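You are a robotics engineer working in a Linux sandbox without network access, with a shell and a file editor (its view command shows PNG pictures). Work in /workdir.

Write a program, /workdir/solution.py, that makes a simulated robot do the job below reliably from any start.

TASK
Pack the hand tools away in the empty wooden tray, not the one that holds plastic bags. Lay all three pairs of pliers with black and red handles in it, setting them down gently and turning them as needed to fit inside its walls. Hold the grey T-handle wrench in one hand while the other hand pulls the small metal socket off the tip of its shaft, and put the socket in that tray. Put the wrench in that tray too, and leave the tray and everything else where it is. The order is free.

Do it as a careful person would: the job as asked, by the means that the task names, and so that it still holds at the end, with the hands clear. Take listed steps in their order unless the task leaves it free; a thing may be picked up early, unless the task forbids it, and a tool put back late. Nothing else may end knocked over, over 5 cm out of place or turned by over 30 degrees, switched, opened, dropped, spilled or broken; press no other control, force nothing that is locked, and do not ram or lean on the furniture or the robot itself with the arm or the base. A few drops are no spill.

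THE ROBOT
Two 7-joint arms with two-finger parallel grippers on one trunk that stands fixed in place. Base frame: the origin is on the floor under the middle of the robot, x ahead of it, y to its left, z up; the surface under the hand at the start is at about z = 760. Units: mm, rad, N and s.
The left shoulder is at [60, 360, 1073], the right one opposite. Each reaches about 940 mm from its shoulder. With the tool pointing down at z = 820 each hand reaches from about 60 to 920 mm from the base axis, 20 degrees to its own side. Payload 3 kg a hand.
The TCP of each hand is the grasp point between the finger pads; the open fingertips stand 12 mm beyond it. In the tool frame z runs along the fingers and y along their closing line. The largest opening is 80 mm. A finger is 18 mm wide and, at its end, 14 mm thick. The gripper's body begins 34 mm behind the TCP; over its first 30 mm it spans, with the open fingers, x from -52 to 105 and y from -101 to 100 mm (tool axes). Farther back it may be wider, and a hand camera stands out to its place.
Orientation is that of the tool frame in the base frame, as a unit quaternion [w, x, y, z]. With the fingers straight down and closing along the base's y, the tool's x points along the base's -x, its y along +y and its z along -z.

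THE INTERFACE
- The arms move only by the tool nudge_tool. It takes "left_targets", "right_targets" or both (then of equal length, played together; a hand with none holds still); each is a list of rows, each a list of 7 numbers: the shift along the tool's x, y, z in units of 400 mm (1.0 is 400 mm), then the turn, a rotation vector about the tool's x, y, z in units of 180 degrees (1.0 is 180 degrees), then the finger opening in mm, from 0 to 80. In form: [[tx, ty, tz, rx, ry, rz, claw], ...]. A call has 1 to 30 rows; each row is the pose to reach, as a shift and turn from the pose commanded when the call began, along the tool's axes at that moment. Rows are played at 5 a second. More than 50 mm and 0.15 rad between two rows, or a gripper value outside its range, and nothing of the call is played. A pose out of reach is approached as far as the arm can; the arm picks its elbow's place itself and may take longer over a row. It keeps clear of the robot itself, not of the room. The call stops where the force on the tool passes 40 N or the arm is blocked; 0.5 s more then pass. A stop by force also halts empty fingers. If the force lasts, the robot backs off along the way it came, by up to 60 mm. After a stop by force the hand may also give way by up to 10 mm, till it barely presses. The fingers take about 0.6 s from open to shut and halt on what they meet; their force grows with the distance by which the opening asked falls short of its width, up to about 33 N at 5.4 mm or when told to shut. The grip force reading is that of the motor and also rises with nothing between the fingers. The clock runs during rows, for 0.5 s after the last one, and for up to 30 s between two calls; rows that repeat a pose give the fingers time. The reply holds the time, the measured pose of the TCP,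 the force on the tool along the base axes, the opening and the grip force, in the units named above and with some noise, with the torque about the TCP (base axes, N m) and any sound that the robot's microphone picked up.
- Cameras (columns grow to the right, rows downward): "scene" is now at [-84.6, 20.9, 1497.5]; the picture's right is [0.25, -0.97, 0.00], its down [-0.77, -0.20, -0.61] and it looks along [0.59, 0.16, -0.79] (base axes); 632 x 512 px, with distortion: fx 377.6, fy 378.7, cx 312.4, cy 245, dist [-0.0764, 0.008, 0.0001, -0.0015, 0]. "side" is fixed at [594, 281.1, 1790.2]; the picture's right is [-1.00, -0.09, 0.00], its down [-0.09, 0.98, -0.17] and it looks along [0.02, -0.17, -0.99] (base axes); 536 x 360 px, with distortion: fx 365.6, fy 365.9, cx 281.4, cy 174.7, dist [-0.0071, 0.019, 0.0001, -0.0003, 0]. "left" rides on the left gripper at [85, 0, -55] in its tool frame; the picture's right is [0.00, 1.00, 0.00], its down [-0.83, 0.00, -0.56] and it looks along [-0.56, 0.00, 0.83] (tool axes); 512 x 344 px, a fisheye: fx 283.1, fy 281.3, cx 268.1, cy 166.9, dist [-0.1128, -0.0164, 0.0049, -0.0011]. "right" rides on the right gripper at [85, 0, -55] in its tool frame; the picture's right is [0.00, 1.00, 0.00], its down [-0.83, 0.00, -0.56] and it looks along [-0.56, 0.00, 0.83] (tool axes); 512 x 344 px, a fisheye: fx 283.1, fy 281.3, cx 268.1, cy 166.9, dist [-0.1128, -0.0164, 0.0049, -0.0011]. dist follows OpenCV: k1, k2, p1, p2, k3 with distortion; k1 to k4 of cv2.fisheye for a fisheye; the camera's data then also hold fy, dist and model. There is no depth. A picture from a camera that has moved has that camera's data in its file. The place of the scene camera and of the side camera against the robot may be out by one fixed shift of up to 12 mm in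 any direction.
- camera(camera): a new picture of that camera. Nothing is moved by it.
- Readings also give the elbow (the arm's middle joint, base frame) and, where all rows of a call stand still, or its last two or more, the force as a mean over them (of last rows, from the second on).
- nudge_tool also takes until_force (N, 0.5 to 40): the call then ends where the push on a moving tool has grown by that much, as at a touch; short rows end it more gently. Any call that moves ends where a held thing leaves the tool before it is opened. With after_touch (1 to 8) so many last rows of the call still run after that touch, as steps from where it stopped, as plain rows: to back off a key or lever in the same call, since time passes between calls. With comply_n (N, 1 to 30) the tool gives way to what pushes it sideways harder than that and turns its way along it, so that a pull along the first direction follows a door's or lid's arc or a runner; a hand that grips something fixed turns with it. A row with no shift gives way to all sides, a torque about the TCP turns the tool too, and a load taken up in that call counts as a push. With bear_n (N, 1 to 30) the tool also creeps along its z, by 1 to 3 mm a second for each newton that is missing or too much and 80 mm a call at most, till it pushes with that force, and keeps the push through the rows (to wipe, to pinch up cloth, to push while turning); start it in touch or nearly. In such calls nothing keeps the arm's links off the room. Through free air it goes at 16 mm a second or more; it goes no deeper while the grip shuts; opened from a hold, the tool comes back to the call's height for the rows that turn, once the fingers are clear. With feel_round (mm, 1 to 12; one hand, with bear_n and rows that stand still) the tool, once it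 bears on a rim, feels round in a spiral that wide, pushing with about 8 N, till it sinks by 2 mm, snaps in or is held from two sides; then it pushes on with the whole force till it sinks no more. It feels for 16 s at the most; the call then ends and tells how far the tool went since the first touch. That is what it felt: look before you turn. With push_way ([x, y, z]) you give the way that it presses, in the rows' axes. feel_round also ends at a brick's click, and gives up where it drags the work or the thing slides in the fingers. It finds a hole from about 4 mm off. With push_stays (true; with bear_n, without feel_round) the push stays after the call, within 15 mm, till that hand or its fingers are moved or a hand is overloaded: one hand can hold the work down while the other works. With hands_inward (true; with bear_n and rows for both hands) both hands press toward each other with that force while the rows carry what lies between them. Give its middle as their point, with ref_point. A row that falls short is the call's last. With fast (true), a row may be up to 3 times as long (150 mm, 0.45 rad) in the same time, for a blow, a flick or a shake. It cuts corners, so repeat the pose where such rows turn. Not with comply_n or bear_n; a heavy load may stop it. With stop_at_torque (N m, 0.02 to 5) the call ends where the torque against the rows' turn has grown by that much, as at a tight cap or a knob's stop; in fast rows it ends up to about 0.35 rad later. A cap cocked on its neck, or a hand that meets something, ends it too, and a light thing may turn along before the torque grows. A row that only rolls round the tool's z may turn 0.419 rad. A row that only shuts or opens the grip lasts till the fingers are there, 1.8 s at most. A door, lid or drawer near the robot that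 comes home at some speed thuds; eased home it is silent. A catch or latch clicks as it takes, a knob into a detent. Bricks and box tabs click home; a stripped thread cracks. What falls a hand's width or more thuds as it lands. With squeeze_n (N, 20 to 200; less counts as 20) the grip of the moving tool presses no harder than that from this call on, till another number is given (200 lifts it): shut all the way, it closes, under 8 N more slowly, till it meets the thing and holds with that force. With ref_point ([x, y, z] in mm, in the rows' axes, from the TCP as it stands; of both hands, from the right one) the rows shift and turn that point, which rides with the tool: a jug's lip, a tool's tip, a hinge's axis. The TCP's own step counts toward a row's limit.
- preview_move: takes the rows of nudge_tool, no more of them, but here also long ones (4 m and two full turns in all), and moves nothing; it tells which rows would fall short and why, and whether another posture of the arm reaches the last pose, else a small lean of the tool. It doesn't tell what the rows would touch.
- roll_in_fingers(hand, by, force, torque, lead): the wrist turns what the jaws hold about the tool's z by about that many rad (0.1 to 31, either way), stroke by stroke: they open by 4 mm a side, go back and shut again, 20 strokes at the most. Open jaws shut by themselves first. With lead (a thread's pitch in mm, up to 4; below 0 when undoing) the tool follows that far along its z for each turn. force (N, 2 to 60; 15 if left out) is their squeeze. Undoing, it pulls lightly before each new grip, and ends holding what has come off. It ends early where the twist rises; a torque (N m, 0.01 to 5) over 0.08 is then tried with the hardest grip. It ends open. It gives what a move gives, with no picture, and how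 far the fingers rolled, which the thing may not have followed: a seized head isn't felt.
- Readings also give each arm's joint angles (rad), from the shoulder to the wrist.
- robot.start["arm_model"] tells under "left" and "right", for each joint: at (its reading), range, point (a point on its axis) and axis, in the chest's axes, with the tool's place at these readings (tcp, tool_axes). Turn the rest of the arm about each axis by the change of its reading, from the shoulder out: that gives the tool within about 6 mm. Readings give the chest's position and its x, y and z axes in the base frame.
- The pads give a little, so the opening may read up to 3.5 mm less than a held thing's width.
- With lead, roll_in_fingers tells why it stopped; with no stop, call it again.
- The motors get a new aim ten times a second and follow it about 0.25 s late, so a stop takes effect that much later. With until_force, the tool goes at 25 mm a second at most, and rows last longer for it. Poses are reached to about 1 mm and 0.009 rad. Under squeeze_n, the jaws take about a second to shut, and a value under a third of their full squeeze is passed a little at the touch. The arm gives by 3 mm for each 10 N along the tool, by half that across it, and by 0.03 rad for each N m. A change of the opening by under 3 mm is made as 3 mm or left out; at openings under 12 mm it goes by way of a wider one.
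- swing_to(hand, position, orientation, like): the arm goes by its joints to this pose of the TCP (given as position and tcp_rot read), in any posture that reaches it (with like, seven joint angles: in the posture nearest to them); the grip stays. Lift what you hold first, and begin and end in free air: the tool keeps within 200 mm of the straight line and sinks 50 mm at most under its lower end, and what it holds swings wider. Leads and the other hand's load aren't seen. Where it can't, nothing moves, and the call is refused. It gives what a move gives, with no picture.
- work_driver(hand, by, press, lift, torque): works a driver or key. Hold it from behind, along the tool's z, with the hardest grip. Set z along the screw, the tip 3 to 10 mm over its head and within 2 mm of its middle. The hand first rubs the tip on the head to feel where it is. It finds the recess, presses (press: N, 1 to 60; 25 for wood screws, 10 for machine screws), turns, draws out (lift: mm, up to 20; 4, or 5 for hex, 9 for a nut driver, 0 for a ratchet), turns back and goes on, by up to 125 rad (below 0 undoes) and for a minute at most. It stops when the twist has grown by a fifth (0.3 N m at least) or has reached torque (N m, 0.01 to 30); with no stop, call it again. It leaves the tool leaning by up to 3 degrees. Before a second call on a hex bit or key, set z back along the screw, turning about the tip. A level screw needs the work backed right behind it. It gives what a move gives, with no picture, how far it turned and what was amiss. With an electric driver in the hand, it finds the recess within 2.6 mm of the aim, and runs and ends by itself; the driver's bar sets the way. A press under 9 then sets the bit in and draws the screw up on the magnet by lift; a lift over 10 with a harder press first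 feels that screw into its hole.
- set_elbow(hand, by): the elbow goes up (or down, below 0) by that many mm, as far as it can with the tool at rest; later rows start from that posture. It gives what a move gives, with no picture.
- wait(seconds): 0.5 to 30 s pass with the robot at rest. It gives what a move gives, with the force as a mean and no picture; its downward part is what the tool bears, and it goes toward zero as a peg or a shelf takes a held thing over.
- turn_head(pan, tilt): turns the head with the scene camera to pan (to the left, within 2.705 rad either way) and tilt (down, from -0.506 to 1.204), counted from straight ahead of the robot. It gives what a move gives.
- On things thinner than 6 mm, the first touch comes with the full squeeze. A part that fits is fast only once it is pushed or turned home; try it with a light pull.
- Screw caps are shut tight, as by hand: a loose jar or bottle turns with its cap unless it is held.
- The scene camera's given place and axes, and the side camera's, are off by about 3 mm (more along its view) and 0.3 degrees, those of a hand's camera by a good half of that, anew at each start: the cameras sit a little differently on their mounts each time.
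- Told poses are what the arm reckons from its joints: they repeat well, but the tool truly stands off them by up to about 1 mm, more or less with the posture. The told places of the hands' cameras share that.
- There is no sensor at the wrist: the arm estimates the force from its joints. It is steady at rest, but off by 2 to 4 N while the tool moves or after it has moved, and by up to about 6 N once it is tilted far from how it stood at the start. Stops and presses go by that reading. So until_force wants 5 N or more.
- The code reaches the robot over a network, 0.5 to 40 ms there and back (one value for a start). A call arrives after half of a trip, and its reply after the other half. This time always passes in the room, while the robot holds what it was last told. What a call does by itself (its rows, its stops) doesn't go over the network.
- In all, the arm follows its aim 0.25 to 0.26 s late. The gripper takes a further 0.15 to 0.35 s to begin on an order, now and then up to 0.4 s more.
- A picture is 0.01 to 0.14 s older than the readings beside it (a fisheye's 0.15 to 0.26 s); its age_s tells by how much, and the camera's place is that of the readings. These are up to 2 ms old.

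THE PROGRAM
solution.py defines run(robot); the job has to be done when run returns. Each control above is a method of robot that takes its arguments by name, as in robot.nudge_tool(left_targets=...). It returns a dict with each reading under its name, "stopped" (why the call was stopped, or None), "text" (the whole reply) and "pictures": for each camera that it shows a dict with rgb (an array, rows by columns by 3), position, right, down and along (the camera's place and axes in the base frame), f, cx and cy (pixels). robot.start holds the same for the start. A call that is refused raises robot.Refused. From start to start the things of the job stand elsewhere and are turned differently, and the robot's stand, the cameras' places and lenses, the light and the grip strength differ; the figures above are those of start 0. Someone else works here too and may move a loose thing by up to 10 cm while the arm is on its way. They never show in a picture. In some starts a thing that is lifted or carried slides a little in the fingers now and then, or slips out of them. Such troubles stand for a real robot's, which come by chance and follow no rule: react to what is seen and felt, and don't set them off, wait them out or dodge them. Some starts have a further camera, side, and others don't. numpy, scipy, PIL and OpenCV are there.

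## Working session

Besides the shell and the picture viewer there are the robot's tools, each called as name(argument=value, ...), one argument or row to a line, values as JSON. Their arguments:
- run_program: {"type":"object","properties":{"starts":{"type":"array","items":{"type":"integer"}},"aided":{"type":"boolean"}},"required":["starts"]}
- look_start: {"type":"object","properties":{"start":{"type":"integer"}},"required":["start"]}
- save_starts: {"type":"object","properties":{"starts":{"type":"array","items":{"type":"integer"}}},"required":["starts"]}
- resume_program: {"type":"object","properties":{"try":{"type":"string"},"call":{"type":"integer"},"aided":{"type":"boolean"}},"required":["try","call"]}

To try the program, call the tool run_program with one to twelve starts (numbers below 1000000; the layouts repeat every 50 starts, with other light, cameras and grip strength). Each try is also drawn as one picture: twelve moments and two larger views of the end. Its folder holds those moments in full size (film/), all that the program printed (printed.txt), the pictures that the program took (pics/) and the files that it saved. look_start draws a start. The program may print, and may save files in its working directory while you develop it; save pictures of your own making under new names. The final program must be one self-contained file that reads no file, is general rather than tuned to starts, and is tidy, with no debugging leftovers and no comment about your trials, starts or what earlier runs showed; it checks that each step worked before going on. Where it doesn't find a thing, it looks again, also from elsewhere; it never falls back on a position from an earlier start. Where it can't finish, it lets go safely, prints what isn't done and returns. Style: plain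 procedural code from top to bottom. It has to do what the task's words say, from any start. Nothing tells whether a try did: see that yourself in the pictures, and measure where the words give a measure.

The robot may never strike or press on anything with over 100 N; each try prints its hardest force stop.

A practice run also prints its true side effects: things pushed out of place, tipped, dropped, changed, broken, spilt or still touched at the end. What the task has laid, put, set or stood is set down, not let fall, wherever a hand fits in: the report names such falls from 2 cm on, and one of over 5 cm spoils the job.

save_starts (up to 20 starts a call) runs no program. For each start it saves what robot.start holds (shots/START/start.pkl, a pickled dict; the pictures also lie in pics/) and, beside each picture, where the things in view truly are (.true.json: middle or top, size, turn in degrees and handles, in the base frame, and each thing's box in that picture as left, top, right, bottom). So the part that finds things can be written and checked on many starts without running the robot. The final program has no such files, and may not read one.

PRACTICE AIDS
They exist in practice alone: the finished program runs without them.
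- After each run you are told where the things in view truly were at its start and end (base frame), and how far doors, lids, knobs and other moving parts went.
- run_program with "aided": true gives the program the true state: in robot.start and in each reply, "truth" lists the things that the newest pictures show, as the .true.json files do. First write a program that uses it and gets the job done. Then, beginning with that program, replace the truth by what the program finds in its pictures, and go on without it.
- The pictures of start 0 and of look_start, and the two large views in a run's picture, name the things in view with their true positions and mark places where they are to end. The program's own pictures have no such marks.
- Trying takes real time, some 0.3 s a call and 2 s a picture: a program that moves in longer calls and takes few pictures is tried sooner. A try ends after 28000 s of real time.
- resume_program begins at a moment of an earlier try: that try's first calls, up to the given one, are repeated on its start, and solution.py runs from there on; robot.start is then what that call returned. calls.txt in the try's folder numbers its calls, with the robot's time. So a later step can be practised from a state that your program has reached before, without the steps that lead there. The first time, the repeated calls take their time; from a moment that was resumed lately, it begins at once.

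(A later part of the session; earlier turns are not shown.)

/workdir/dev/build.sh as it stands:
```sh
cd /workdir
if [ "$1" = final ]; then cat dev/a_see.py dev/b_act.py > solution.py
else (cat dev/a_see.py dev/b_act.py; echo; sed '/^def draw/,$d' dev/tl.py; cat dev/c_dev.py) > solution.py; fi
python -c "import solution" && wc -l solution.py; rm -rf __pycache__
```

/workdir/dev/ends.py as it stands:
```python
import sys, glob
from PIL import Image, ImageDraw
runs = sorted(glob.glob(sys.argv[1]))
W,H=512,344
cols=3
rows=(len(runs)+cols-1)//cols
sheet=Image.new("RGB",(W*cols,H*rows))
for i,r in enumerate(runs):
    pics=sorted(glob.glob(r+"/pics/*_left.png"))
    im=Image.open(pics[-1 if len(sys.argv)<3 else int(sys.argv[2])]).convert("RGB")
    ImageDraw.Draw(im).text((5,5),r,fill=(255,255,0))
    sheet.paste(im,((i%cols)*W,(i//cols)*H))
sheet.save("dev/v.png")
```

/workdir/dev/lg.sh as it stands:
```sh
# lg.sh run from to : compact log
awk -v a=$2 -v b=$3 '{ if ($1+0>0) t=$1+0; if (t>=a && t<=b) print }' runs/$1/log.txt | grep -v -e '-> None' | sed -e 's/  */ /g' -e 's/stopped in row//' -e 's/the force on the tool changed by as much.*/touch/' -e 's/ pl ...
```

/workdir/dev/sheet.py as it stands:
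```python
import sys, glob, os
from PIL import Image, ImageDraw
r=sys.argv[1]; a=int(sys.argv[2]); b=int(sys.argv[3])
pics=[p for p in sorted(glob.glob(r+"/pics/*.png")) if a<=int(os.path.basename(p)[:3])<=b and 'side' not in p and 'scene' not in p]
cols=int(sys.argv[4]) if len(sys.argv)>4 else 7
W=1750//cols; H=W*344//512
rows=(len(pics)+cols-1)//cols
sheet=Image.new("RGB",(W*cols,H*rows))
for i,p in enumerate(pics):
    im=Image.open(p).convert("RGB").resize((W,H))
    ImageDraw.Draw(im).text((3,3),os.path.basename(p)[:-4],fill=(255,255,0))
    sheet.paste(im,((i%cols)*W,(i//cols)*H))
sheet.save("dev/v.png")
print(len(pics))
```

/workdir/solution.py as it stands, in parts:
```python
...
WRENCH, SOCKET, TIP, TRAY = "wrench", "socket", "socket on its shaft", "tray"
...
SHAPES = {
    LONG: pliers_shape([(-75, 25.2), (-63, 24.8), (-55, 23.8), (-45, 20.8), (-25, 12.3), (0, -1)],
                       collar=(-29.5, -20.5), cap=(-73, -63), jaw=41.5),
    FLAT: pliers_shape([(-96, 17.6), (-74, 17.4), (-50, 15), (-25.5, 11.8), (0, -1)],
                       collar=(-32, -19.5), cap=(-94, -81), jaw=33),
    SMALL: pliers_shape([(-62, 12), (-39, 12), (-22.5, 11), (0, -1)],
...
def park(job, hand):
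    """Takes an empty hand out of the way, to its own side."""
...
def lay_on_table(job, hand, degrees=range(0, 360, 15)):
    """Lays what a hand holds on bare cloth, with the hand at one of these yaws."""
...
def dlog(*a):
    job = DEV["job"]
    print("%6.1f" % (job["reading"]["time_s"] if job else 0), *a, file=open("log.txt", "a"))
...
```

run_program(
  starts=[1136,0,9,14],
  aided=true,
)

```text
start 1136: the program ran to its end; ended at 501 s after 272 calls; force stops 0; side effects: none; picture: runs/022_start1136/film.png
truly, at the start (base frame, mm): long-nose pliers middle [744.0, -140.0, 782.0], turned -5.0 degrees; large wooden tray top [726.0, 219.0, 764.0], turned -16.0 degrees; flat-nose pliers middle [745.0, -129.0, 767.0], turned 0.0 degrees; small end pliers middle [707.0, -174.0, 767.0], turned 11.0 degrees; t-handle wrench middle [661.0, -67.0, 772.0], turned -80.0 degrees; large wooden tray middle [726.0, 219.0, 785.0], turned -16.0 degrees; buffing pad middle [510.0, 180.0, 775.0], turned -80.0 degrees; bridge volume shaft middle [413.0, -218.0, 813.0], turned to 0.0 degrees (shut 0.0, open 300.0); neck volume shaft middle [416.0, -257.0, 815.0], turned to 0.0 degrees (shut 0.0, open 300.0); pickup switch middle [396.0, -284.0, 821.0], turned to -0.0 degrees (shut -20.0, open 20.0); nut socket middle [551.0, -88.0, 769.0], turned -80.0 degrees; bridge tone shaft middle [372.0, -217.0, 813.0], turned to 0.0 degrees (shut 0.0, open 300.0); neck tone shaft middle [374.0, -259.0, 815.0], turned to 0.0 degrees (shut 0.0, open 300.0); small end pliers handle middle [698.0, -162.0, 767.0], turned to 0.0 degrees (shut 0.0, open 32.0); electric guitar middle [485.0, -557.0, 812.0], turned -118.0 degrees; fretboard balm tin lid middle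 [510.0, 70.0, 780.0], turned -90.0 degrees
truly, at the end (base frame, mm): long-nose pliers middle [736.0, 253.0, 771.0], turned 0.0 degrees; large wooden tray top [727.0, 219.0, 764.0], turned -15.0 degrees; flat-nose pliers middle [674.0, 171.0, 771.0], turned -136.0 degrees; small end pliers middle [761.0, 318.0, 771.0], turned -105.0 degrees; t-handle wrench middle [739.0, 164.0, 774.0], turned 150.0 degrees; large wooden tray middle [727.0, 219.0, 785.0], turned -15.0 degrees; pickup switch middle [396.0, -284.0, 821.0], turned to -0.0 degrees (shut -20.0, open 20.0); parts box clip middle [366.0, -629.0, 782.0], turned to -0.0 degrees (shut 0.0, open 80.0); parts box lid middle [410.0, -670.0, 805.0], turned to -0.0 degrees (shut 0.0, open 170.0); electric guitar middle [485.0, -557.0, 812.0], turned -118.0 degrees; neck tone shaft middle [374.0, -259.0, 815.0], turned to 0.0 degrees (shut 0.0, open 300.0); neck volume shaft middle [416.0, -257.0, 815.0], turned to 0.0 degrees (shut 0.0, open 300.0); parts box middle [408.0, -668.0, 773.0], turned -133.0 degrees; bridge tone shaft middle [372.0, -217.0, 813.0], turned to 0.0 degrees (shut 0.0, open 300.0); bridge volume shaft middle [413.0, -218.0, 813.0], turned to 0.0 degrees (shut 0.0, open 300.0); wax tin lid middle [390.0, 170.0, 780.0], turned -90.0 degrees
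truly, parts that move: bridge volume shaft turns from 0 (shut) to 300 (open) degrees: 0 at the start, 0 to 0 on the way, 0 at the end; neck volume shaft turns from 0 (shut) to 300 (open) degrees: 0 at the start, 0 to 0 on the way, 0 at the end; pickup switch turns from -20 (shut) to 20 (open) degrees: -0 at the start, -0 to -0 on the way, -0 at the end; bridge tone shaft turns from 0 (shut) to 300 (open) degrees: 0 at the start, 0 to 0 on the way, 0 at the end; neck tone shaft turns from 0 (shut) to 300 (open) degrees: 0 at the start, 0 to 0 on the way, 0 at the end; small end pliers handle turns from 0 (shut) to 32 (open) degrees: 0 at the start, 0 to 0 on the way, 0 at the end; long-nose pliers handle turns from 0 (shut) to 32 (open) degrees: -0 at the start, -0 to -0 on the way, 0 at the end; flat-nose pliers handle turns from 0 (shut) to 32 (open) degrees: 0 at the start, 0 to 0 on the way, 0 at the end
All tools are in the tray.

start 0: the program ran to its end; ended at 331 s after 192 calls; force stops 0; side effects: none; picture: runs/022_start0/film.png
truly, at the start (base frame, mm): long-nose pliers middle [744.0, -40.0, 782.0], turned -5.0 degrees; large wooden tray top [721.0, 388.0, 764.0], turned 85.0 degrees; flat-nose pliers middle [745.0, -29.0, 767.0], turned 0.0 degrees; small end pliers middle [707.0, -74.0, 767.0], turned 11.0 degrees; t-handle wrench middle [661.0, 33.0, 772.0], turned -80.0 degrees; large wooden tray middle [721.0, 388.0, 785.0], turned 85.0 degrees; small end pliers handle middle [698.0, -62.0, 767.0], turned to 0.0 degrees (shut 0.0, open 32.0); long-nose pliers handle middle [727.0, -13.0, 782.0], turned to -0.0 degrees (shut 0.0, open 32.0); buffing pad middle [510.0, 280.0, 775.0], turned -80.0 degrees; flat-nose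 pliers handle middle [728.0, -9.0, 767.0], turned to 0.0 degrees (shut 0.0, open 32.0); empty plastic bag middle [803.0, -117.0, 764.0], its own corners [[837.0, -13.0, 766.0], [713.0, -174.0, 766.0], [776.0, -220.0, 760.0], [895.0, -68.0, 769.0]], 91% lying open; electric guitar middle [485.0, -457.0, 812.0], turned -118.0 degrees; wax tin lid middle [390.0, 270.0, 780.0], turned -90.0 degrees; drill direction switch middle [847.0, -430.0, 928.0], slid to -4.0 (shut -4.0, open 4.0); neck volume shaft middle [416.0, -157.0, 815.0], turned to 0.0 degrees (shut 0.0, open 300.0); rag middle [805.0, -259.0, 769.0], its own corners [[825.0, -288.0, 774.0], [753.0, -224.0, 773.0], [819.0, -318.0, 782.0], [870.0, -239.0, 761.0]], 40% lying open
truly, at the end (base frame, mm): long-nose pliers middle [832.0, 391.0, 771.0], turned 99.0 degrees; large wooden tray top [721.0, 388.0, 764.0], turned 85.0 degrees; flat-nose pliers middle [652.0, 359.0, 771.0], turned 10.0 degrees; small end pliers middle [627.0, 428.0, 771.0], turned -171.0 degrees; t-handle wrench middle [676.0, 393.0, 774.0], turned -95.0 degrees; large wooden tray middle [721.0, 388.0, 785.0], turned 85.0 degrees; parts box lid middle [410.0, -570.0, 805.0], turned to -0.0 degrees (shut 0.0, open 170.0); parts box clip middle [366.0, -529.0, 782.0], turned to -0.0 degrees (shut 0.0, open 80.0); parts box middle [408.0, -568.0, 773.0], turned -133.0 degrees; wax tin lid middle [390.0, 270.0, 780.0], turned -90.0 degrees; wax tin middle [390.0, 270.0, 771.0], turned -90.0 degrees; buffing pad middle [510.0, 280.0, 775.0], turned -80.0 degrees; electric guitar middle [485.0, -457.0, 812.0], turned -118.0 degrees; pickup switch middle [396.0, -184.0, 821.0], turned to -0.0 degrees (shut -20.0, open 20.0); small end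 pliers handle middle [636.0, 416.0, 771.0], turned to 0.0 degrees (shut 0.0, open 32.0); flat-nose pliers handle middle [632.0, 376.0, 771.0], turned to 0.0 degrees (shut 0.0, open 32.0)
truly, parts that move: small end pliers handle turns from 0 (shut) to 32 (open) degrees: 0 at the start, 0 to 0 on the way, 0 at the end; long-nose pliers handle turns from 0 (shut) to 32 (open) degrees: -0 at the start, -0 to -0 on the way, 0 at the end; flat-nose pliers handle turns from 0 (shut) to 32 (open) degrees: 0 at the start, 0 to 0 on the way, 0 at the end; drill direction switch slides from -4 (shut) to 4 (open) mm: -4 at the start, -4 to -4 on the way, -4 at the end; neck volume shaft turns from 0 (shut) to 300 (open) degrees: 0 at the start, 0 to 0 on the way, 0 at the end; bridge volume shaft turns from 0 (shut) to 300 (open) degrees: 0 at the start, 0 to 0 on the way, 0 at the end; pickup switch turns from -20 (shut) to 20 (open) degrees: -0 at the start, -0 to -0 on the way, -0 at the end; neck tone shaft turns from 0 (shut) to 300 (open) degrees: 0 at the start, 0 to 0 on the way, 0 at the end
All tools are in the tray.

start 9: the program ran to its end; ended at 488 s after 263 calls; force stops 0; side effects: none; picture: runs/022_start9/film.png
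truly, at the start (base frame, mm): long-nose pliers middle [694.0, -140.0, 782.0], turned -5.0 degrees; large wooden tray top [748.0, 265.0, 764.0], turned 134.0 degrees; flat-nose pliers middle [695.0, -129.0, 767.0], turned 0.0 degrees; small end pliers middle [657.0, -174.0, 767.0], turned 11.0 degrees; t-handle wrench middle [611.0, -67.0, 772.0], turned -80.0 degrees; large wooden tray middle [748.0, 265.0, 785.0], turned 134.0 degrees; buffing pad middle [460.0, 180.0, 775.0], turned -80.0 degrees; wax tin lid middle [340.0, 170.0, 780.0], turned -90.0 degrees; fretboard balm tin lid middle [460.0, 70.0, 780.0], turned -90.0 degrees; wax tin middle [340.0, 170.0, 771.0], turned -90.0 degrees; fretboard balm tin middle [460.0, 70.0, 771.0], turned -90.0 degrees; long-nose pliers handle middle [677.0, -113.0, 782.0], turned to -0.0 degrees (shut 0.0, open 32.0); small end pliers handle middle [648.0, -162.0, 767.0], turned to 0.0 degrees (shut 0.0, open 32.0); waxing pad middle [330.0, 70.0, 775.0], turned -80.0 degrees; flat-nose pliers handle middle [678.0, -109.0, 767.0], turned to 0.0 degrees (shut 0.0, open 32.0); nut socket middle [501.0, -88.0, 769.0], turned -80.0 degrees
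truly, at the end (base frame, mm): long-nose pliers middle [826.0, 336.0, 771.0], turned 134.0 degrees; large wooden tray top [748.0, 265.0, 764.0], turned 134.0 degrees; flat-nose pliers middle [757.0, 261.0, 771.0], turned 13.0 degrees; small end pliers middle [750.0, 305.0, 771.0], turned 14.0 degrees; t-handle wrench middle [742.0, 215.0, 774.0], turned 120.0 degrees; large wooden tray middle [748.0, 265.0, 785.0], turned 134.0 degrees; electric guitar middle [435.0, -557.0, 812.0], turned -118.0 degrees; pickup switch middle [346.0, -284.0, 821.0], turned to -0.0 degrees (shut -20.0, open 20.0); parts box lid middle [360.0, -670.0, 805.0], turned to -0.0 degrees (shut 0.0, open 170.0); parts box clip middle [316.0, -629.0, 782.0], turned to -0.0 degrees (shut 0.0, open 80.0); neck volume shaft middle [366.0, -257.0, 815.0], turned to 0.0 degrees (shut 0.0, open 300.0); neck tone shaft middle [324.0, -259.0, 815.0], turned to 0.0 degrees (shut 0.0, open 300.0); parts box middle [358.0, -668.0, 773.0], turned -133.0 degrees; bridge volume shaft middle [363.0, -218.0, 813.0], turned to 0.0 degrees (shut 0.0, open 300.0); bridge tone shaft middle [322.0, -217.0, 813.0], turned to 0.0 degrees (shut 0.0, open 300.0); wax tin lid middle [340.0, 170.0, 780.0], turned -90.0 degrees
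truly, parts that move: long-nose pliers handle turns from 0 (shut) to 32 (open) degrees: -0 at the start, -0 to 0.2 on the way, 0 at the end; small end pliers handle turns from 0 (shut) to 32 (open) degrees: 0 at the start, 0 to 0 on the way, 0 at the end; flat-nose pliers handle turns from 0 (shut) to 32 (open) degrees: 0 at the start, 0 to 0 on the way, 0 at the end; bridge volume shaft turns from 0 (shut) to 300 (open) degrees: 0 at the start, 0 to 0 on the way, 0 at the end; neck volume shaft turns from 0 (shut) to 300 (open) degrees: 0 at the start, 0 to 0 on the way, 0 at the end; pickup switch turns from -20 (shut) to 20 (open) degrees: -0 at the start, -0 to -0 on the way, -0 at the end; bridge tone shaft turns from 0 (shut) to 300 (open) degrees: 0 at the start, 0 to 0 on the way, 0 at the end; parts box lid turns from 0 (shut) to 170 (open) degrees: -0 at the start, -0 to -0 on the way, -0 at the end
All tools are in the tray.

start 14: the program ran to its end; ended at 338 s after 192 calls; force stops 0; side effects: none; picture: runs/022_start14/film.png
truly, at the start (base frame, mm): long-nose pliers middle [694.0, -90.0, 782.0], turned -5.0 degrees; large wooden tray top [664.0, 239.0, 764.0], turned -166.0 degrees; flat-nose pliers middle [695.0, -79.0, 767.0], turned 0.0 degrees; small end pliers middle [657.0, -124.0, 767.0], turned 11.0 degrees; t-handle wrench middle [611.0, -17.0, 772.0], turned -80.0 degrees; large wooden tray middle [664.0, 239.0, 785.0], turned -166.0 degrees; buffing pad middle [460.0, 230.0, 775.0], turned -80.0 degrees; wax tin lid middle [340.0, 220.0, 780.0], turned -90.0 degrees; fretboard balm tin lid middle [460.0, 120.0, 780.0], turned -90.0 degrees; wax tin middle [340.0, 220.0, 771.0], turned -90.0 degrees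; neck volume shaft middle [366.0, -207.0, 815.0], turned to 0.0 degrees (shut 0.0, open 300.0); bridge volume shaft middle [363.0, -168.0, 813.0], turned to 0.0 degrees (shut 0.0, open 300.0); fretboard balm tin middle [460.0, 120.0, 771.0], turned -90.0 degrees; small end pliers handle middle [648.0, -112.0, 767.0], turned to 0.0 degrees (shut 0.0, open 32.0); electric guitar middle [435.0, -507.0, 812.0], turned -118.0 degrees; pickup switch middle [346.0, -234.0, 821.0], turned to -0.0 degrees (shut -20.0, open 20.0)
truly, at the end (base frame, mm): long-nose pliers middle [645.0, 317.0, 771.0], turned 14.0 degrees; large wooden tray top [664.0, 239.0, 764.0], turned -166.0 degrees; flat-nose pliers middle [696.0, 245.0, 771.0], turned 119.0 degrees; small end pliers middle [647.0, 181.0, 771.0], turned 74.0 degrees; t-handle wrench middle [676.0, 188.0, 774.0], turned -166.0 degrees; large wooden tray middle [664.0, 239.0, 785.0], turned -166.0 degrees; parts box lid middle [360.0, -620.0, 805.0], turned to -0.0 degrees (shut 0.0, open 170.0); parts box clip middle [316.0, -579.0, 782.0], turned to -0.0 degrees (shut 0.0, open 80.0); parts box middle [358.0, -618.0, 773.0], turned -133.0 degrees; electric guitar middle [435.0, -507.0, 812.0], turned -118.0 degrees; pickup switch middle [346.0, -234.0, 821.0], turned to -0.0 degrees (shut -20.0, open 20.0); neck volume shaft middle [366.0, -207.0, 815.0], turned to 0.0 degrees (shut 0.0, open 300.0); neck tone shaft middle [324.0, -209.0, 815.0], turned to 0.0 degrees (shut 0.0, open 300.0); wax tin lid middle [340.0, 220.0, 780.0], turned -90.0 degrees; buffing pad middle [460.0, 230.0, 775.0], turned -80.0 degrees; wax tin middle [340.0, 220.0, 771.0], turned -90.0 degrees
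truly, parts that move: neck volume shaft turns from 0 (shut) to 300 (open) degrees: 0 at the start, 0 to 0 on the way, 0 at the end; bridge volume shaft turns from 0 (shut) to 300 (open) degrees: 0 at the start, 0 to 0 on the way, 0 at the end; small end pliers handle turns from 0 (shut) to 32 (open) degrees: 0 at the start, 0 to 0 on the way, 0 at the end; pickup switch turns from -20 (shut) to 20 (open) degrees: -0 at the start, -0 to -0 on the way, -0 at the end; long-nose pliers handle turns from 0 (shut) to 32 (open) degrees: -0 at the start, -0 to -0 on the way, 0 at the end; flat-nose pliers handle turns from 0 (shut) to 32 (open) degrees: 0 at the start, 0 to 0 on the way, 0 at the end; bridge tone shaft turns from 0 (shut) to 300 (open) degrees: 0 at the start, 0 to 0 on the way, 0 at the end; parts box lid turns from 0 (shut) to 170 (open) degrees: -0 at the start, -0 to -0 on the way, -0 at the end
All tools are in the tray.
```

```bash
cd /workdir && cp dev/good_020.py solution.py; python dev/summ.py 'runs/022_*'; for r in 022_start1136 022_start9; do echo == $r; sh dev/lg.sh $r 0 999 | grep -E '> (fetch|lay_|slide|END|held|pack)|-> False|SHORT|touch' | cut -c1-120 | head -70; done; grep -h 'end-on' runs/022_*/log.txt
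```

```text
022_start0 down T-1 T-2 T-0 t-2 T5 T0 T-2 | short 0 miss 0 trayF 0 surv 1 slip 0 tb 0 | room 10/771 9/771 21/771 18/772 14/775 tip [0.0 -0.2 3.8]
022_start1136 down t3 T2 t2 T3 t3 T2 t-1 T2 T0 T0 | short 0 miss 1 trayF 0 surv 1 slip 0 tb 0 | room 7/771 9/771 11/771 13/773 8/775 tip [-0.8 0.9 -6.2]
022_start14 down T0 T1 T-0 t2 T2 T0 T0 | short 0 miss 0 trayF 0 surv 1 slip 0 tb 0 | room 16/771 12/771 9/771 19/772 10/775 tip [-0.0 -1.5 0.4]
022_start9 down t-1 T0 t-1 T-0 t-0 T-0 t-1 T3 T0 T-1 | short 0 miss 0 trayF 0 surv 1 slip 0 tb 0 | room 13/771 26/771 12/771 16/772 14/775 tip [0.5 -1.7 2.4]
== 022_start1136
 19.4 > pack long-nose
 46.6 > lay_on_table right
 88.8 > lay_in_tray 
 112.2 > pack flat-nose
 138.3 > lay_on_table right
 175.7 nudge left [657 -0 786.8|-180 -0 -0] F [-0.6, -0.1, 0.9] gap 29.4 0.2  4 (left hand): touch
 175.7 grasp -> False
 202.1 > lay_in_tray 
 218.3 nudge left [707 192 781.6|45 0 0] F [-0.3, 1.0, 0.1] gap 44.5 29.0  6 (left hand): touch
 225.6 > pack small
 252.1 > lay_on_table right
 293.9 > lay_in_tray 
 369.9 > lay_on_table right
 380.2 nudge right [589 -20 773.9|15 -0 -0] F [-1.1, 0.3, 1.4] gap 21.0 29.2  7 (right hand): touch
 387.9 > lay_in_tray 
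 401.1 > pack socket
 404.7 > END-ON socket
 408.0 > pack socket
 425.8 > lay_in_tray 
 448.4 > pack wrench
 469.8 > lay_in_tray 
== 022_start9
 19.0 > pack long-nose
 48.4 > lay_on_table right
 58.6 nudge right [611 -10 773.6|180 0 0] F [0.4, 0.0, -0.1] gap 15.7 32.0  8 (right hand): touch
 92.6 > lay_in_tray 
 113.8 > pack flat-nose
 140.7 > lay_on_table right
 183.6 > lay_in_tray 
 206.7 > pack small
 234.5 > lay_on_table right
 277.8 > lay_in_tray 
 350.5 > lay_on_table right
 358.8 nudge right [630 -60 774.4|105 0 0] F [0.1, 0.4, -0.8] gap 21.1 31.8  8 (right hand): touch
 367.3 > lay_in_tray 
 379.6 nudge left [670 236 777.9|164 0 -0] F [-0.9, 0.6, 2.2] gap 15.7 32.0  8 (left hand): touch
 383.1 > pack socket
 391.1 > END-ON socket
 394.1 > pack socket
 415.8 > lay_in_tray 
 424.9 nudge left [670 240 779.0|164 0 -0] F [-0.7, 0.9, 1.1] gap 15.7 31.6  8 (left hand): touch
 436.3 > pack wrench
 454.6 > lay_in_tray 
```

```bash
cd /workdir && sh dev/lg.sh 022_start1136 160 226 | cut -c1-150; grep -h -A3 'END-ON' runs/022_start0/log.txt | cut -c1-150
```

```text
 163.3 find [21, 22] missing [] 
 flat-n 0.95 [657 0 767.4|-0 0 0 0] err [-0.5 0.1 0.4] y-0 p0 r0 o0 
 wrench 0.66 [708 -57 772.6|13 -3 1 0] err [0.1 1.2 -0.8] y3 p-3 r1 o0
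 163.3 > grasp left flat-nose [657 0 767.4|-0 0 0 0] (2 0 3.14 7.50)
 170.1 fit flat-n [23] 0.90 [657 0 767.4|-0 0 0 0] -> [655 -0 767.4|-0 0 0 0] err [-1.6 -0.3 0.4] y-0 p0 r0 o0
 175.7 nudge left [657 -0 786.8|-180 -0 -0] F [-0.6, -0.1, 0.9] gap 29.4 0.2  4 (left hand): touch
 175.7 feel_down left [657 -0 774.9|180 0 -0] -> 11.90
 175.7 grasp -> False
 185.6 find [24, 25] missing [] 
 flat-n 0.88 [710 36 767.4|20 0 0 0] err [-0.1 1.0 0.4] y-0 p0 r0 o0 
 wrench 0.65 [708 -57 772.4|13 -3 2 0] err [-0.3 1.2 -1.0] y3 p-3 r2 o0
 185.6 > grasp left flat-nose [710 36 767.4|20 0 0 0] (-65.80 0 3.14 7.50)
 191.8 fit flat-n [26] 0.99 [710 36 767.4|20 0 0 0] -> [710 35 767.4|20 0 0 1] err [-0.0 -0.2 0.4] y-0 p0 r0 o1
 198.1 feel_down left [648 13 774.9|200 0 -0] -> 2.70
 200.0 nudge left [648 13 777.6|-160 0 0] F [0.1, 0.4, -0.9] gap 44.5 28.8 
 200.0 grasp -> True
 202.1 fit flat-n [27] 0.95 [710 35 847.0|20 0 0 1] -> [710 35 847.0|20 2 0 0] err [0.1 -0.1 -0.0] y-0 p2 r0 o0
 202.1 > lay_in_tray 
 202.1 plan_tray flat-nose -> [706 192 0.0|405 0 -0] cpu 2.2
 211.6 fit flat-n [28] 0.86 [659 146 847.3|-135 2 -0 0] -> [657 146 847.3|-136 2 -0 0] err [-2.5 0.5 0.3] y-1 p2 r-0 o0
 211.6 tray_still_there (view) -> True
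 218.3 nudge left [707 192 781.6|45 0 0] F [-0.3, 1.0, 0.1] gap 44.5 29.0  6 (left hand): touch
 218.3 feel_down left [706 192 775.9|405 0 -0] -> 5.70
 219.6 nudge left [707 192 781.6|45 0 0] F [-0.2, 0.6, 0.0] gap 57.4 0.0 
 225.6 find [29, 30] missing [] 
 flat-n 0.87 [658 145 771.4|-135 0 0 0] err [-0.5 0.2 0.4] y1 p0 r0 o0 
 long-n 0.85 [749 264 771.4|-0 0 0 1] err [-0.4 0.4 0.4] y-0 p0 r0 o1
 225.6 > pack small
 236.4 > END-ON socket
 239.9   find [37, 38] missing [] 
           small  0.87 [606 420 771.4|189 0 0 0] err [0.6 -0.2 0.4] y-0 p0 r0 o0 
           long-n 0.80 [820 401 771.4|98 0 0 2] err [1.4 -0.5 0.4] y-1 p0 r0 o2 
```

```bash
cd /workdir && cat > dev/x_endon.py <<'EOF'

# ======== practice only: lay the socket on the table and take it end-on
_pull_socket4, _lay4 = pull_socket, lay_in_tray
def pull_socket(job):
    _pull_socket4(job)
    park(job, "right")
    lay_on_table(job, "left")
    SHAPES[SOCKET]["grips"] = [(0, 0, np.pi / 2, 6.5, 0)]
    dlog("> END-ON socket")
def lay_in_tray(job):
    dlog("> width", job["held"]["left"]["width"])
    SHAPES[SOCKET]["grips"] = [(-4, 0, 0, 6.5, 0), (0, 0, np.pi / 2, 6.5, -6)]
    _lay4(job)
EOF
sh dev/build.sh && cat dev/x_endon.py >> solution.py && python -c "import solution" && rm -rf __pycache__
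```

```text
1310 solution.py
```

run_program(
  starts=[0,14],
  aided=true,
)

```text
start 0: the program ran to its end; ended at 308 s after 181 calls; force stops 0; side effects: none; picture: runs/023_start0/film.png
truly, at the start (base frame, mm): long-nose pliers middle [744.0, -40.0, 782.0], turned -5.0 degrees; large wooden tray top [721.0, 388.0, 764.0], turned 85.0 degrees; flat-nose pliers middle [745.0, -29.0, 767.0], turned 0.0 degrees; small end pliers middle [707.0, -74.0, 767.0], turned 11.0 degrees; t-handle wrench middle [661.0, 33.0, 772.0], turned -80.0 degrees; large wooden tray middle [721.0, 388.0, 785.0], turned 85.0 degrees; small end pliers handle middle [698.0, -62.0, 767.0], turned to 0.0 degrees (shut 0.0, open 32.0); long-nose pliers handle middle [727.0, -13.0, 782.0], turned to -0.0 degrees (shut 0.0, open 32.0); buffing pad middle [510.0, 280.0, 775.0], turned -80.0 degrees; flat-nose pliers handle middle [728.0, -9.0, 767.0], turned to 0.0 degrees (shut 0.0, open 32.0); empty plastic bag middle [803.0, -117.0, 764.0], its own corners [[837.0, -13.0, 766.0], [713.0, -174.0, 766.0], [776.0, -220.0, 760.0], [895.0, -68.0, 769.0]], 91% lying open; electric guitar middle [485.0, -457.0, 812.0], turned -118.0 degrees; wax tin lid middle [390.0, 270.0, 780.0], turned -90.0 degrees; drill direction switch middle [847.0, -430.0, 928.0], slid to -4.0 (shut -4.0, open 4.0); neck volume shaft middle [416.0, -157.0, 815.0], turned to 0.0 degrees (shut 0.0, open 300.0); rag middle [805.0, -259.0, 769.0], its own corners [[825.0, -288.0, 774.0], [753.0, -224.0, 773.0], [819.0, -318.0, 782.0], [870.0, -239.0, 761.0]], 40% lying open
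truly, at the end (base frame, mm): long-nose pliers middle [827.0, 378.0, 771.0], turned 84.0 degrees; large wooden tray top [721.0, 388.0, 764.0], turned 85.0 degrees; flat-nose pliers middle [632.0, 384.0, 771.0], turned -51.0 degrees; small end pliers middle [699.0, 389.0, 771.0], turned -6.0 degrees; t-handle wrench middle [713.0, 421.0, 774.0], turned -110.0 degrees; large wooden tray middle [721.0, 388.0, 785.0], turned 85.0 degrees; parts box lid middle [410.0, -570.0, 805.0], turned to -0.0 degrees (shut 0.0, open 170.0); parts box clip middle [366.0, -529.0, 782.0], turned to -0.0 degrees (shut 0.0, open 80.0); parts box middle [408.0, -568.0, 773.0], turned -133.0 degrees; wax tin lid middle [390.0, 270.0, 780.0], turned -90.0 degrees; wax tin middle [390.0, 270.0, 771.0], turned -90.0 degrees; buffing pad middle [510.0, 280.0, 775.0], turned -80.0 degrees; electric guitar middle [485.0, -457.0, 812.0], turned -118.0 degrees; pickup switch middle [396.0, -184.0, 821.0], turned to -0.0 degrees (shut -20.0, open 20.0); flat-nose pliers handle middle [637.0, 409.0, 771.0], turned to 0.0 degrees (shut 0.0, open 32.0); foam neck rest middle [532.0, -720.0, 786.0], turned -86.0 degrees
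truly, parts that move: small end pliers handle turns from 0 (shut) to 32 (open) degrees: 0 at the start, 0 to 0 on the way, 0 at the end; long-nose pliers handle turns from 0 (shut) to 32 (open) degrees: -0 at the start, -0 to -0 on the way, 0 at the end; flat-nose pliers handle turns from 0 (shut) to 32 (open) degrees: 0 at the start, 0 to 0 on the way, 0 at the end; drill direction switch slides from -4 (shut) to 4 (open) mm: -4 at the start, -4 to -4 on the way, -4 at the end; neck volume shaft turns from 0 (shut) to 300 (open) degrees: 0 at the start, 0 to 0 on the way, 0 at the end; bridge volume shaft turns from 0 (shut) to 300 (open) degrees: 0 at the start, 0 to 0 on the way, 0 at the end; pickup switch turns from -20 (shut) to 20 (open) degrees: -0 at the start, -0 to -0 on the way, -0 at the end; neck tone shaft turns from 0 (shut) to 300 (open) degrees: 0 at the start, 0 to 0 on the way, 0 at the end
All tools are in the tray.

start 14: the program ran to its end; ended at 311 s after 179 calls; force stops 0; side effects: none; picture: runs/023_start14/film.png
truly, at the start (base frame, mm): long-nose pliers middle [694.0, -90.0, 782.0], turned -5.0 degrees; large wooden tray top [664.0, 239.0, 764.0], turned -166.0 degrees; flat-nose pliers middle [695.0, -79.0, 767.0], turned 0.0 degrees; small end pliers middle [657.0, -124.0, 767.0], turned 11.0 degrees; t-handle wrench middle [611.0, -17.0, 772.0], turned -80.0 degrees; large wooden tray middle [664.0, 239.0, 785.0], turned -166.0 degrees; buffing pad middle [460.0, 230.0, 775.0], turned -80.0 degrees; wax tin lid middle [340.0, 220.0, 780.0], turned -90.0 degrees; fretboard balm tin lid middle [460.0, 120.0, 780.0], turned -90.0 degrees; wax tin middle [340.0, 220.0, 771.0], turned -90.0 degrees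; neck volume shaft middle [366.0, -207.0, 815.0], turned to 0.0 degrees (shut 0.0, open 300.0); bridge volume shaft middle [363.0, -168.0, 813.0], turned to 0.0 degrees (shut 0.0, open 300.0); fretboard balm tin middle [460.0, 120.0, 771.0], turned -90.0 degrees; small end pliers handle middle [648.0, -112.0, 767.0], turned to 0.0 degrees (shut 0.0, open 32.0); electric guitar middle [435.0, -507.0, 812.0], turned -118.0 degrees; pickup switch middle [346.0, -234.0, 821.0], turned to -0.0 degrees (shut -20.0, open 20.0)
truly, at the end (base frame, mm): long-nose pliers middle [664.0, 204.0, 771.0], turned -121.0 degrees; large wooden tray top [664.0, 239.0, 764.0], turned -166.0 degrees; flat-nose pliers middle [695.0, 129.0, 771.0], turned 29.0 degrees; small end pliers middle [628.0, 262.0, 771.0], turned 74.0 degrees; t-handle wrench middle [646.0, 281.0, 774.0], turned 1.0 degrees; large wooden tray middle [664.0, 239.0, 785.0], turned -166.0 degrees; parts box lid middle [360.0, -620.0, 805.0], turned to -0.0 degrees (shut 0.0, open 170.0); parts box clip middle [316.0, -579.0, 782.0], turned to -0.0 degrees (shut 0.0, open 80.0); parts box middle [358.0, -618.0, 773.0], turned -133.0 degrees; electric guitar middle [435.0, -507.0, 812.0], turned -118.0 degrees; pickup switch middle [346.0, -234.0, 821.0], turned to -0.0 degrees (shut -20.0, open 20.0); neck volume shaft middle [366.0, -207.0, 815.0], turned to 0.0 degrees (shut 0.0, open 300.0); neck tone shaft middle [324.0, -209.0, 815.0], turned to 0.0 degrees (shut 0.0, open 300.0); wax tin lid middle [340.0, 220.0, 780.0], turned -90.0 degrees; buffing pad middle [460.0, 230.0, 775.0], turned -80.0 degrees; wax tin middle [340.0, 220.0, 771.0], turned -90.0 degrees
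truly, parts that move: neck volume shaft turns from 0 (shut) to 300 (open) degrees: 0 at the start, 0 to 0 on the way, 0 at the end; bridge volume shaft turns from 0 (shut) to 300 (open) degrees: 0 at the start, 0 to 0 on the way, 0 at the end; small end pliers handle turns from 0 (shut) to 32 (open) degrees: 0 at the start, 0 to 0 on the way, 0 at the end; pickup switch turns from -20 (shut) to 20 (open) degrees: -0 at the start, -0 to -0 on the way, -0 at the end; long-nose pliers handle turns from 0 (shut) to 32 (open) degrees: -0 at the start, -0 to -0 on the way, 0 at the end; flat-nose pliers handle turns from 0 (shut) to 32 (open) degrees: 0 at the start, 0 to 0 on the way, 0 at the end; bridge tone shaft turns from 0 (shut) to 300 (open) degrees: 0 at the start, 0 to 0 on the way, 0 at the end; parts box lid turns from 0 (shut) to 170 (open) degrees: -0 at the start, -0 to -0 on the way, -0 at the end
All tools are in the tray.
```

```bash
cd /workdir && python dev/summ.py 'runs/023_*'; grep -h '> width' runs/023_*/log.txt | tr '\n' ';'; echo; sh dev/build.sh final; diff dev/good_020.py solution.py; awk 'length>120' solution.py | wc -l; grep -n -i -E 'truth|dlog|open\(|pickle|start [0-9]|trial' solution.py; python -m pyflakes solution.py 2>&1 | head
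```

```text
023_start0 down T-0 T-1 T-1 t-1 t3 T2 T-0 | short 0 miss 0 trayF 0 surv 1 slip 0 tb 0 | room 15/771 10/771 52/771 31/772 15/775 tip [0.1 -0.6 2.7]
023_start14 down T0 T0 T0 t1 t6 T3 T-1 | short 0 miss 0 trayF 0 surv 1 slip 0 tb 0 | room 14/771 8/771 9/771 22/772 14/775 tip [-0.5 -0.5 0.8]
  40.9 > width 15.6;  80.2 > width 15.6; 119.0 > width 15.6; 240.6 > width 42.2; 278.7 > width 21.1;  40.2 > width 15.6;  80.6 > width 16.0; 119.2 > width 15.6; 237.1 > width 43.5; 275.6 > width 21.1;
1205 solution.py
32a33
> LET_GO = 13.0
746,749c747,754
<     """Measures how a thing lies in the fingers now; False if it is not seen there."""
<     name = job["held"][hand]["name"]
<     if name == SOCKET:
<         return finger_gap(job, hand) < 20
---
>     """Measures how a thing lies in the fingers now; False if it is not there.
> 
>     The socket, and pliers whose handles point away from the camera, are judged by the fingers' gap alone.
>     """
>     held = job["held"][hand]
>     name, marks = held["name"], SHAPES[held["name"]]["marks"]
>     if name == SOCKET or (name in PLIERS and placed(marks[:, :3], marks[:, 3], held["pose"])[..., 0].min() > 0):
>         return abs(finger_gap(job, hand) - held["width"]) < 5
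830c835
<         pose, opening = held["pose"], held["opening"]
---
>         pose, opening = held["pose"], held["width"] + LET_GO
910c915
<     """The pose of an upright tool that has a load over bare cloth in the reach of both hands."""
---
>     """The pose of an upright tool that has a load over bare cloth, where both hands can take it."""
920a926
>     score += 6 * reaches("left", poses, poses[:, 3] + job["held"][hand]["pose"][3])
961,962c967
<     job["held"][hand] = {"name": name, "opening": min(finger_gap(job, hand) + 13, 80),
<                          "stand": SHAPES[name]["rest"] + grip[3]}
---
>     job["held"][hand] = {"name": name, "width": finger_gap(job, hand), "stand": SHAPES[name]["rest"] + grip[3]}
971c976
<     set_fingers(job, hand, held["opening"])
---
>     set_fingers(job, hand, min(held["width"] + LET_GO, 80))
1029a1035
>     job["laid"].discard(name)
0
python3.13: No module named pyflakes
```

run_program(
  starts=[2002,2105,2208,2310,2415,2518,2620,2722,2827,2930,3036,3146],
  aided=false,
)

```text
start 2002: the program ran to its end; ended at 441 s after 249 calls; force stops 0; side effects: none; picture: runs/024_start2002/film.png
truly, at the start (base frame, mm): long-nose pliers middle [744.0, -90.0, 782.0], turned -5.0 degrees; large wooden tray top [842.0, 251.0, 764.0], turned -87.0 degrees; flat-nose pliers middle [745.0, -79.0, 767.0], turned 0.0 degrees; small end pliers middle [707.0, -124.0, 767.0], turned 11.0 degrees; t-handle wrench middle [661.0, -17.0, 772.0], turned -80.0 degrees; large wooden tray middle [842.0, 251.0, 785.0], turned -87.0 degrees; buffing pad middle [510.0, 230.0, 775.0], turned -80.0 degrees; bridge volume shaft middle [413.0, -168.0, 813.0], turned to 0.0 degrees (shut 0.0, open 300.0); neck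 volume shaft middle [416.0, -207.0, 815.0], turned to 0.0 degrees (shut 0.0, open 300.0); pickup switch middle [396.0, -234.0, 821.0], turned to -0.0 degrees (shut -20.0, open 20.0); nut socket middle [551.0, -38.0, 769.0], turned -80.0 degrees; small end pliers handle middle [698.0, -112.0, 767.0], turned to 0.0 degrees (shut 0.0, open 32.0); electric guitar middle [485.0, -507.0, 812.0], turned -118.0 degrees; bridge tone shaft middle [372.0, -167.0, 813.0], turned to 0.0 degrees (shut 0.0, open 300.0); neck tone shaft middle [374.0, -209.0, 815.0], turned to 0.0 degrees (shut 0.0, open 300.0); long-nose pliers handle middle [727.0, -63.0, 782.0], turned to -0.0 degrees (shut 0.0, open 32.0)
truly, at the end (base frame, mm): long-nose pliers middle [754.0, 243.0, 771.0], turned 81.0 degrees; large wooden tray top [842.0, 251.0, 764.0], turned -87.0 degrees; flat-nose pliers middle [882.0, 290.0, 771.0], turned -161.0 degrees; small end pliers middle [870.0, 227.0, 771.0], turned 169.0 degrees; t-handle wrench middle [854.0, 249.0, 774.0], turned 93.0 degrees; large wooden tray middle [842.0, 251.0, 785.0], turned -87.0 degrees; parts box lid middle [410.0, -620.0, 805.0], turned to -0.0 degrees (shut 0.0, open 170.0); parts box clip middle [366.0, -579.0, 782.0], turned to -0.0 degrees (shut 0.0, open 80.0); parts box middle [408.0, -618.0, 773.0], turned -133.0 degrees; electric guitar middle [485.0, -507.0, 812.0], turned -118.0 degrees; pickup switch middle [396.0, -234.0, 821.0], turned to -0.0 degrees (shut -20.0, open 20.0); neck tone shaft middle [374.0, -209.0, 815.0], turned to 0.0 degrees (shut 0.0, open 300.0); neck volume shaft middle [416.0, -207.0, 815.0], turned to 0.0 degrees (shut 0.0, open 300.0); wax tin lid middle [390.0, 220.0, 780.0], turned -90.0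 degrees; wax tin middle [390.0, 220.0, 771.0], turned -90.0 degrees; buffing pad middle [510.0, 230.0, 775.0], turned -80.0 degrees
truly, parts that move: bridge volume shaft turns from 0 (shut) to 300 (open) degrees: 0 at the start, 0 to 0 on the way, 0 at the end; neck volume shaft turns from 0 (shut) to 300 (open) degrees: 0 at the start, 0 to 0 on the way, 0 at the end; pickup switch turns from -20 (shut) to 20 (open) degrees: -0 at the start, -0 to -0 on the way, -0 at the end; small end pliers handle turns from 0 (shut) to 32 (open) degrees: 0 at the start, 0 to 0 on the way, 0 at the end; bridge tone shaft turns from 0 (shut) to 300 (open) degrees: 0 at the start, 0 to 0 on the way, 0 at the end; neck tone shaft turns from 0 (shut) to 300 (open) degrees: 0 at the start, 0 to 0 on the way, 0 at the end; long-nose pliers handle turns from 0 (shut) to 32 (open) degrees: -0 at the start, -0 to 0.3 on the way, 0.1 at the end; flat-nose pliers handle turns from 0 (shut) to 32 (open) degrees: 0 at the start, 0 to 0.1 on the way, 0 at the end
The long-nose pliers slipped out of the left hand.
All tools are in the tray.

start 2105: the program ran to its end; ended at 280 s after 163 calls; force stops 0; side effects: none; picture: runs/024_start2105/film.png
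truly, at the start (base frame, mm): long-nose pliers middle [694.0, -90.0, 782.0], turned -5.0 degrees; large wooden tray top [722.0, 274.0, 764.0], turned 83.0 degrees; flat-nose pliers middle [695.0, -79.0, 767.0], turned 0.0 degrees; small end pliers middle [657.0, -124.0, 767.0], turned 11.0 degrees; t-handle wrench middle [611.0, -17.0, 772.0], turned -80.0 degrees; large wooden tray middle [722.0, 274.0, 785.0], turned 83.0 degrees; bridge volume shaft middle [363.0, -168.0, 813.0], turned to 0.0 degrees (shut 0.0, open 300.0); pickup switch middle [346.0, -234.0, 821.0], turned to -0.0 degrees (shut -20.0, open 20.0); bridge tone shaft middle [322.0, -167.0, 813.0], turned to 0.0 degrees (shut 0.0, open 300.0); nut socket middle [501.0, -38.0, 769.0], turned -80.0 degrees; neck tone shaft middle [324.0, -209.0, 815.0], turned to 0.0 degrees (shut 0.0, open 300.0); buffing pad middle [460.0, 230.0, 775.0], turned -80.0 degrees; small end pliers handle middle [648.0, -112.0, 767.0], turned to 0.0 degrees (shut 0.0, open 32.0); long-nose pliers handle middle [677.0, -63.0, 782.0], turned to -0.0 degrees (shut 0.0, open 32.0); electric guitar middle [435.0, -507.0, 812.0], turned -118.0 degrees; flat-nose pliers handle middle [678.0, -59.0, 767.0], turned to 0.0 degrees (shut 0.0, open 32.0)
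truly, at the end (base frame, mm): long-nose pliers middle [828.0, 255.0, 771.0], turned 82.0 degrees; large wooden tray top [722.0, 274.0, 764.0], turned 83.0 degrees; flat-nose pliers middle [732.0, 240.0, 771.0], turned 6.0 degrees; small end pliers middle [688.0, 314.0, 771.0], turned -157.0 degrees; t-handle wrench middle [674.0, 279.0, 774.0], turned 85.0 degrees; large wooden tray middle [722.0, 274.0, 785.0], turned 83.0 degrees; parts box lid middle [360.0, -620.0, 805.0], turned to -0.0 degrees (shut 0.0, open 170.0); parts box clip middle [316.0, -579.0, 782.0], turned to -0.0 degrees (shut 0.0, open 80.0); parts box middle [358.0, -618.0, 773.0], turned -133.0 degrees; electric guitar middle [435.0, -507.0, 812.0], turned -118.0 degrees; pickup switch middle [346.0, -234.0, 821.0], turned to -0.0 degrees (shut -20.0, open 20.0); neck volume shaft middle [366.0, -207.0, 815.0], turned to 0.0 degrees (shut 0.0, open 300.0); neck tone shaft middle [324.0, -209.0, 815.0], turned to 0.0 degrees (shut 0.0, open 300.0); wax tin lid middle [340.0, 220.0, 780.0], turned -90.0 degrees; buffing pad middle [460.0, 230.0, 775.0], turned -80.0 degrees; wax tin middle [340.0, 220.0, 771.0], turned -90.0 degrees
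truly, parts that move: bridge volume shaft turns from 0 (shut) to 300 (open) degrees: 0 at the start, 0 to 0 on the way, 0 at the end; pickup switch turns from -20 (shut) to 20 (open) degrees: -0 at the start, -0 to -0 on the way, -0 at the end; bridge tone shaft turns from 0 (shut) to 300 (open) degrees: 0 at the start, 0 to 0 on the way, 0 at the end; neck tone shaft turns from 0 (shut) to 300 (open) degrees: 0 at the start, 0 to 0 on the way, 0 at the end; small end pliers handle turns from 0 (shut) to 32 (open) degrees: 0 at the start, 0 to 0 on the way, 0 at the end; long-nose pliers handle turns from 0 (shut) to 32 (open) degrees: -0 at the start, -0 to -0 on the way, 0 at the end; flat-nose pliers handle turns from 0 (shut) to 32 (open) degrees: 0 at the start, 0 to 0 on the way, 0 at the end; neck volume shaft turns from 0 (shut) to 300 (open) degrees: 0 at the start, 0 to 0 on the way, 0 at the end
All tools are in the tray.

start 2208: the program ran to its end; ended at 284 s after 163 calls; force stops 0; side effects: none; picture: runs/024_start2208/film.png
truly, at the start (base frame, mm): long-nose pliers middle [694.0, -90.0, 782.0], turned -5.0 degrees; large wooden tray top [718.0, 237.0, 764.0], turned -65.0 degrees; flat-nose pliers middle [695.0, -79.0, 767.0], turned 0.0 degrees; small end pliers middle [657.0, -124.0, 767.0], turned 11.0 degrees; t-handle wrench middle [611.0, -17.0, 772.0], turned -80.0 degrees; large wooden tray middle [718.0, 237.0, 785.0], turned -65.0 degrees; buffing pad middle [460.0, 230.0, 775.0], turned -80.0 degrees; small end pliers handle middle [648.0, -112.0, 767.0], turned to 0.0 degrees (shut 0.0, open 32.0); electric guitar middle [435.0, -507.0, 812.0], turned -118.0 degrees; long-nose pliers handle middle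 [677.0, -63.0, 782.0], turned to -0.0 degrees (shut 0.0, open 32.0); fretboard balm tin lid middle [460.0, 120.0, 780.0], turned -90.0 degrees; neck volume shaft middle [366.0, -207.0, 815.0], turned to 0.0 degrees (shut 0.0, open 300.0); bridge volume shaft middle [363.0, -168.0, 813.0], turned to 0.0 degrees (shut 0.0, open 300.0); pickup switch middle [346.0, -234.0, 821.0], turned to -0.0 degrees (shut -20.0, open 20.0); fretboard balm tin middle [460.0, 120.0, 771.0], turned -90.0 degrees; flat-nose pliers handle middle [678.0, -59.0, 767.0], turned to 0.0 degrees (shut 0.0, open 32.0)
truly, at the end (base frame, mm): long-nose pliers middle [792.0, 270.0, 771.0], turned -80.0 degrees; large wooden tray top [718.0, 237.0, 764.0], turned -65.0 degrees; flat-nose pliers middle [708.0, 210.0, 771.0], turned -170.0 degrees; small end pliers middle [716.0, 275.0, 771.0], turned -125.0 degrees; t-handle wrench middle [674.0, 212.0, 774.0], turned 115.0 degrees; large wooden tray middle [718.0, 237.0, 785.0], turned -65.0 degrees; parts box lid middle [360.0, -620.0, 805.0], turned to -0.0 degrees (shut 0.0, open 170.0); parts box clip middle [316.0, -579.0, 782.0], turned to -0.0 degrees (shut 0.0, open 80.0); parts box middle [358.0, -618.0, 773.0], turned -133.0 degrees; electric guitar middle [435.0, -507.0, 812.0], turned -118.0 degrees; pickup switch middle [346.0, -234.0, 821.0], turned to -0.0 degrees (shut -20.0, open 20.0); neck volume shaft middle [366.0, -207.0, 815.0], turned to 0.0 degrees (shut 0.0, open 300.0); neck tone shaft middle [324.0, -209.0, 815.0], turned to 0.0 degrees (shut 0.0, open 300.0); wax tin lid middle [340.0, 220.0, 780.0], turned -90.0 degrees; buffing pad middle [460.0, 230.0, 775.0], turned -80.0 degrees; wax tin middle [340.0, 220.0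, 771.0], turned -90.0 degrees
truly, parts that move: small end pliers handle turns from 0 (shut) to 32 (open) degrees: 0 at the start, 0 to 0 on the way, 0 at the end; long-nose pliers handle turns from 0 (shut) to 32 (open) degrees: -0 at the start, -0 to -0 on the way, 0 at the end; neck volume shaft turns from 0 (shut) to 300 (open) degrees: 0 at the start, 0 to 0 on the way, 0 at the end; bridge volume shaft turns from 0 (shut) to 300 (open) degrees: 0 at the start, 0 to 0 on the way, 0 at the end; pickup switch turns from -20 (shut) to 20 (open) degrees: -0 at the start, -0 to -0 on the way, -0 at the end; flat-nose pliers handle turns from 0 (shut) to 32 (open) degrees: 0 at the start, 0 to 0 on the way, 0 at the end; bridge tone shaft turns from 0 (shut) to 300 (open) degrees: 0 at the start, 0 to 0 on the way, 0 at the end; parts box lid turns from 0 (shut) to 170 (open) degrees: -0 at the start, -0 to -0 on the way, -0 at the end
All tools are in the tray.

start 2310: the program ran to its end; ended at 276 s after 161 calls; force stops 0; side effects: none; picture: runs/024_start2310/film.png
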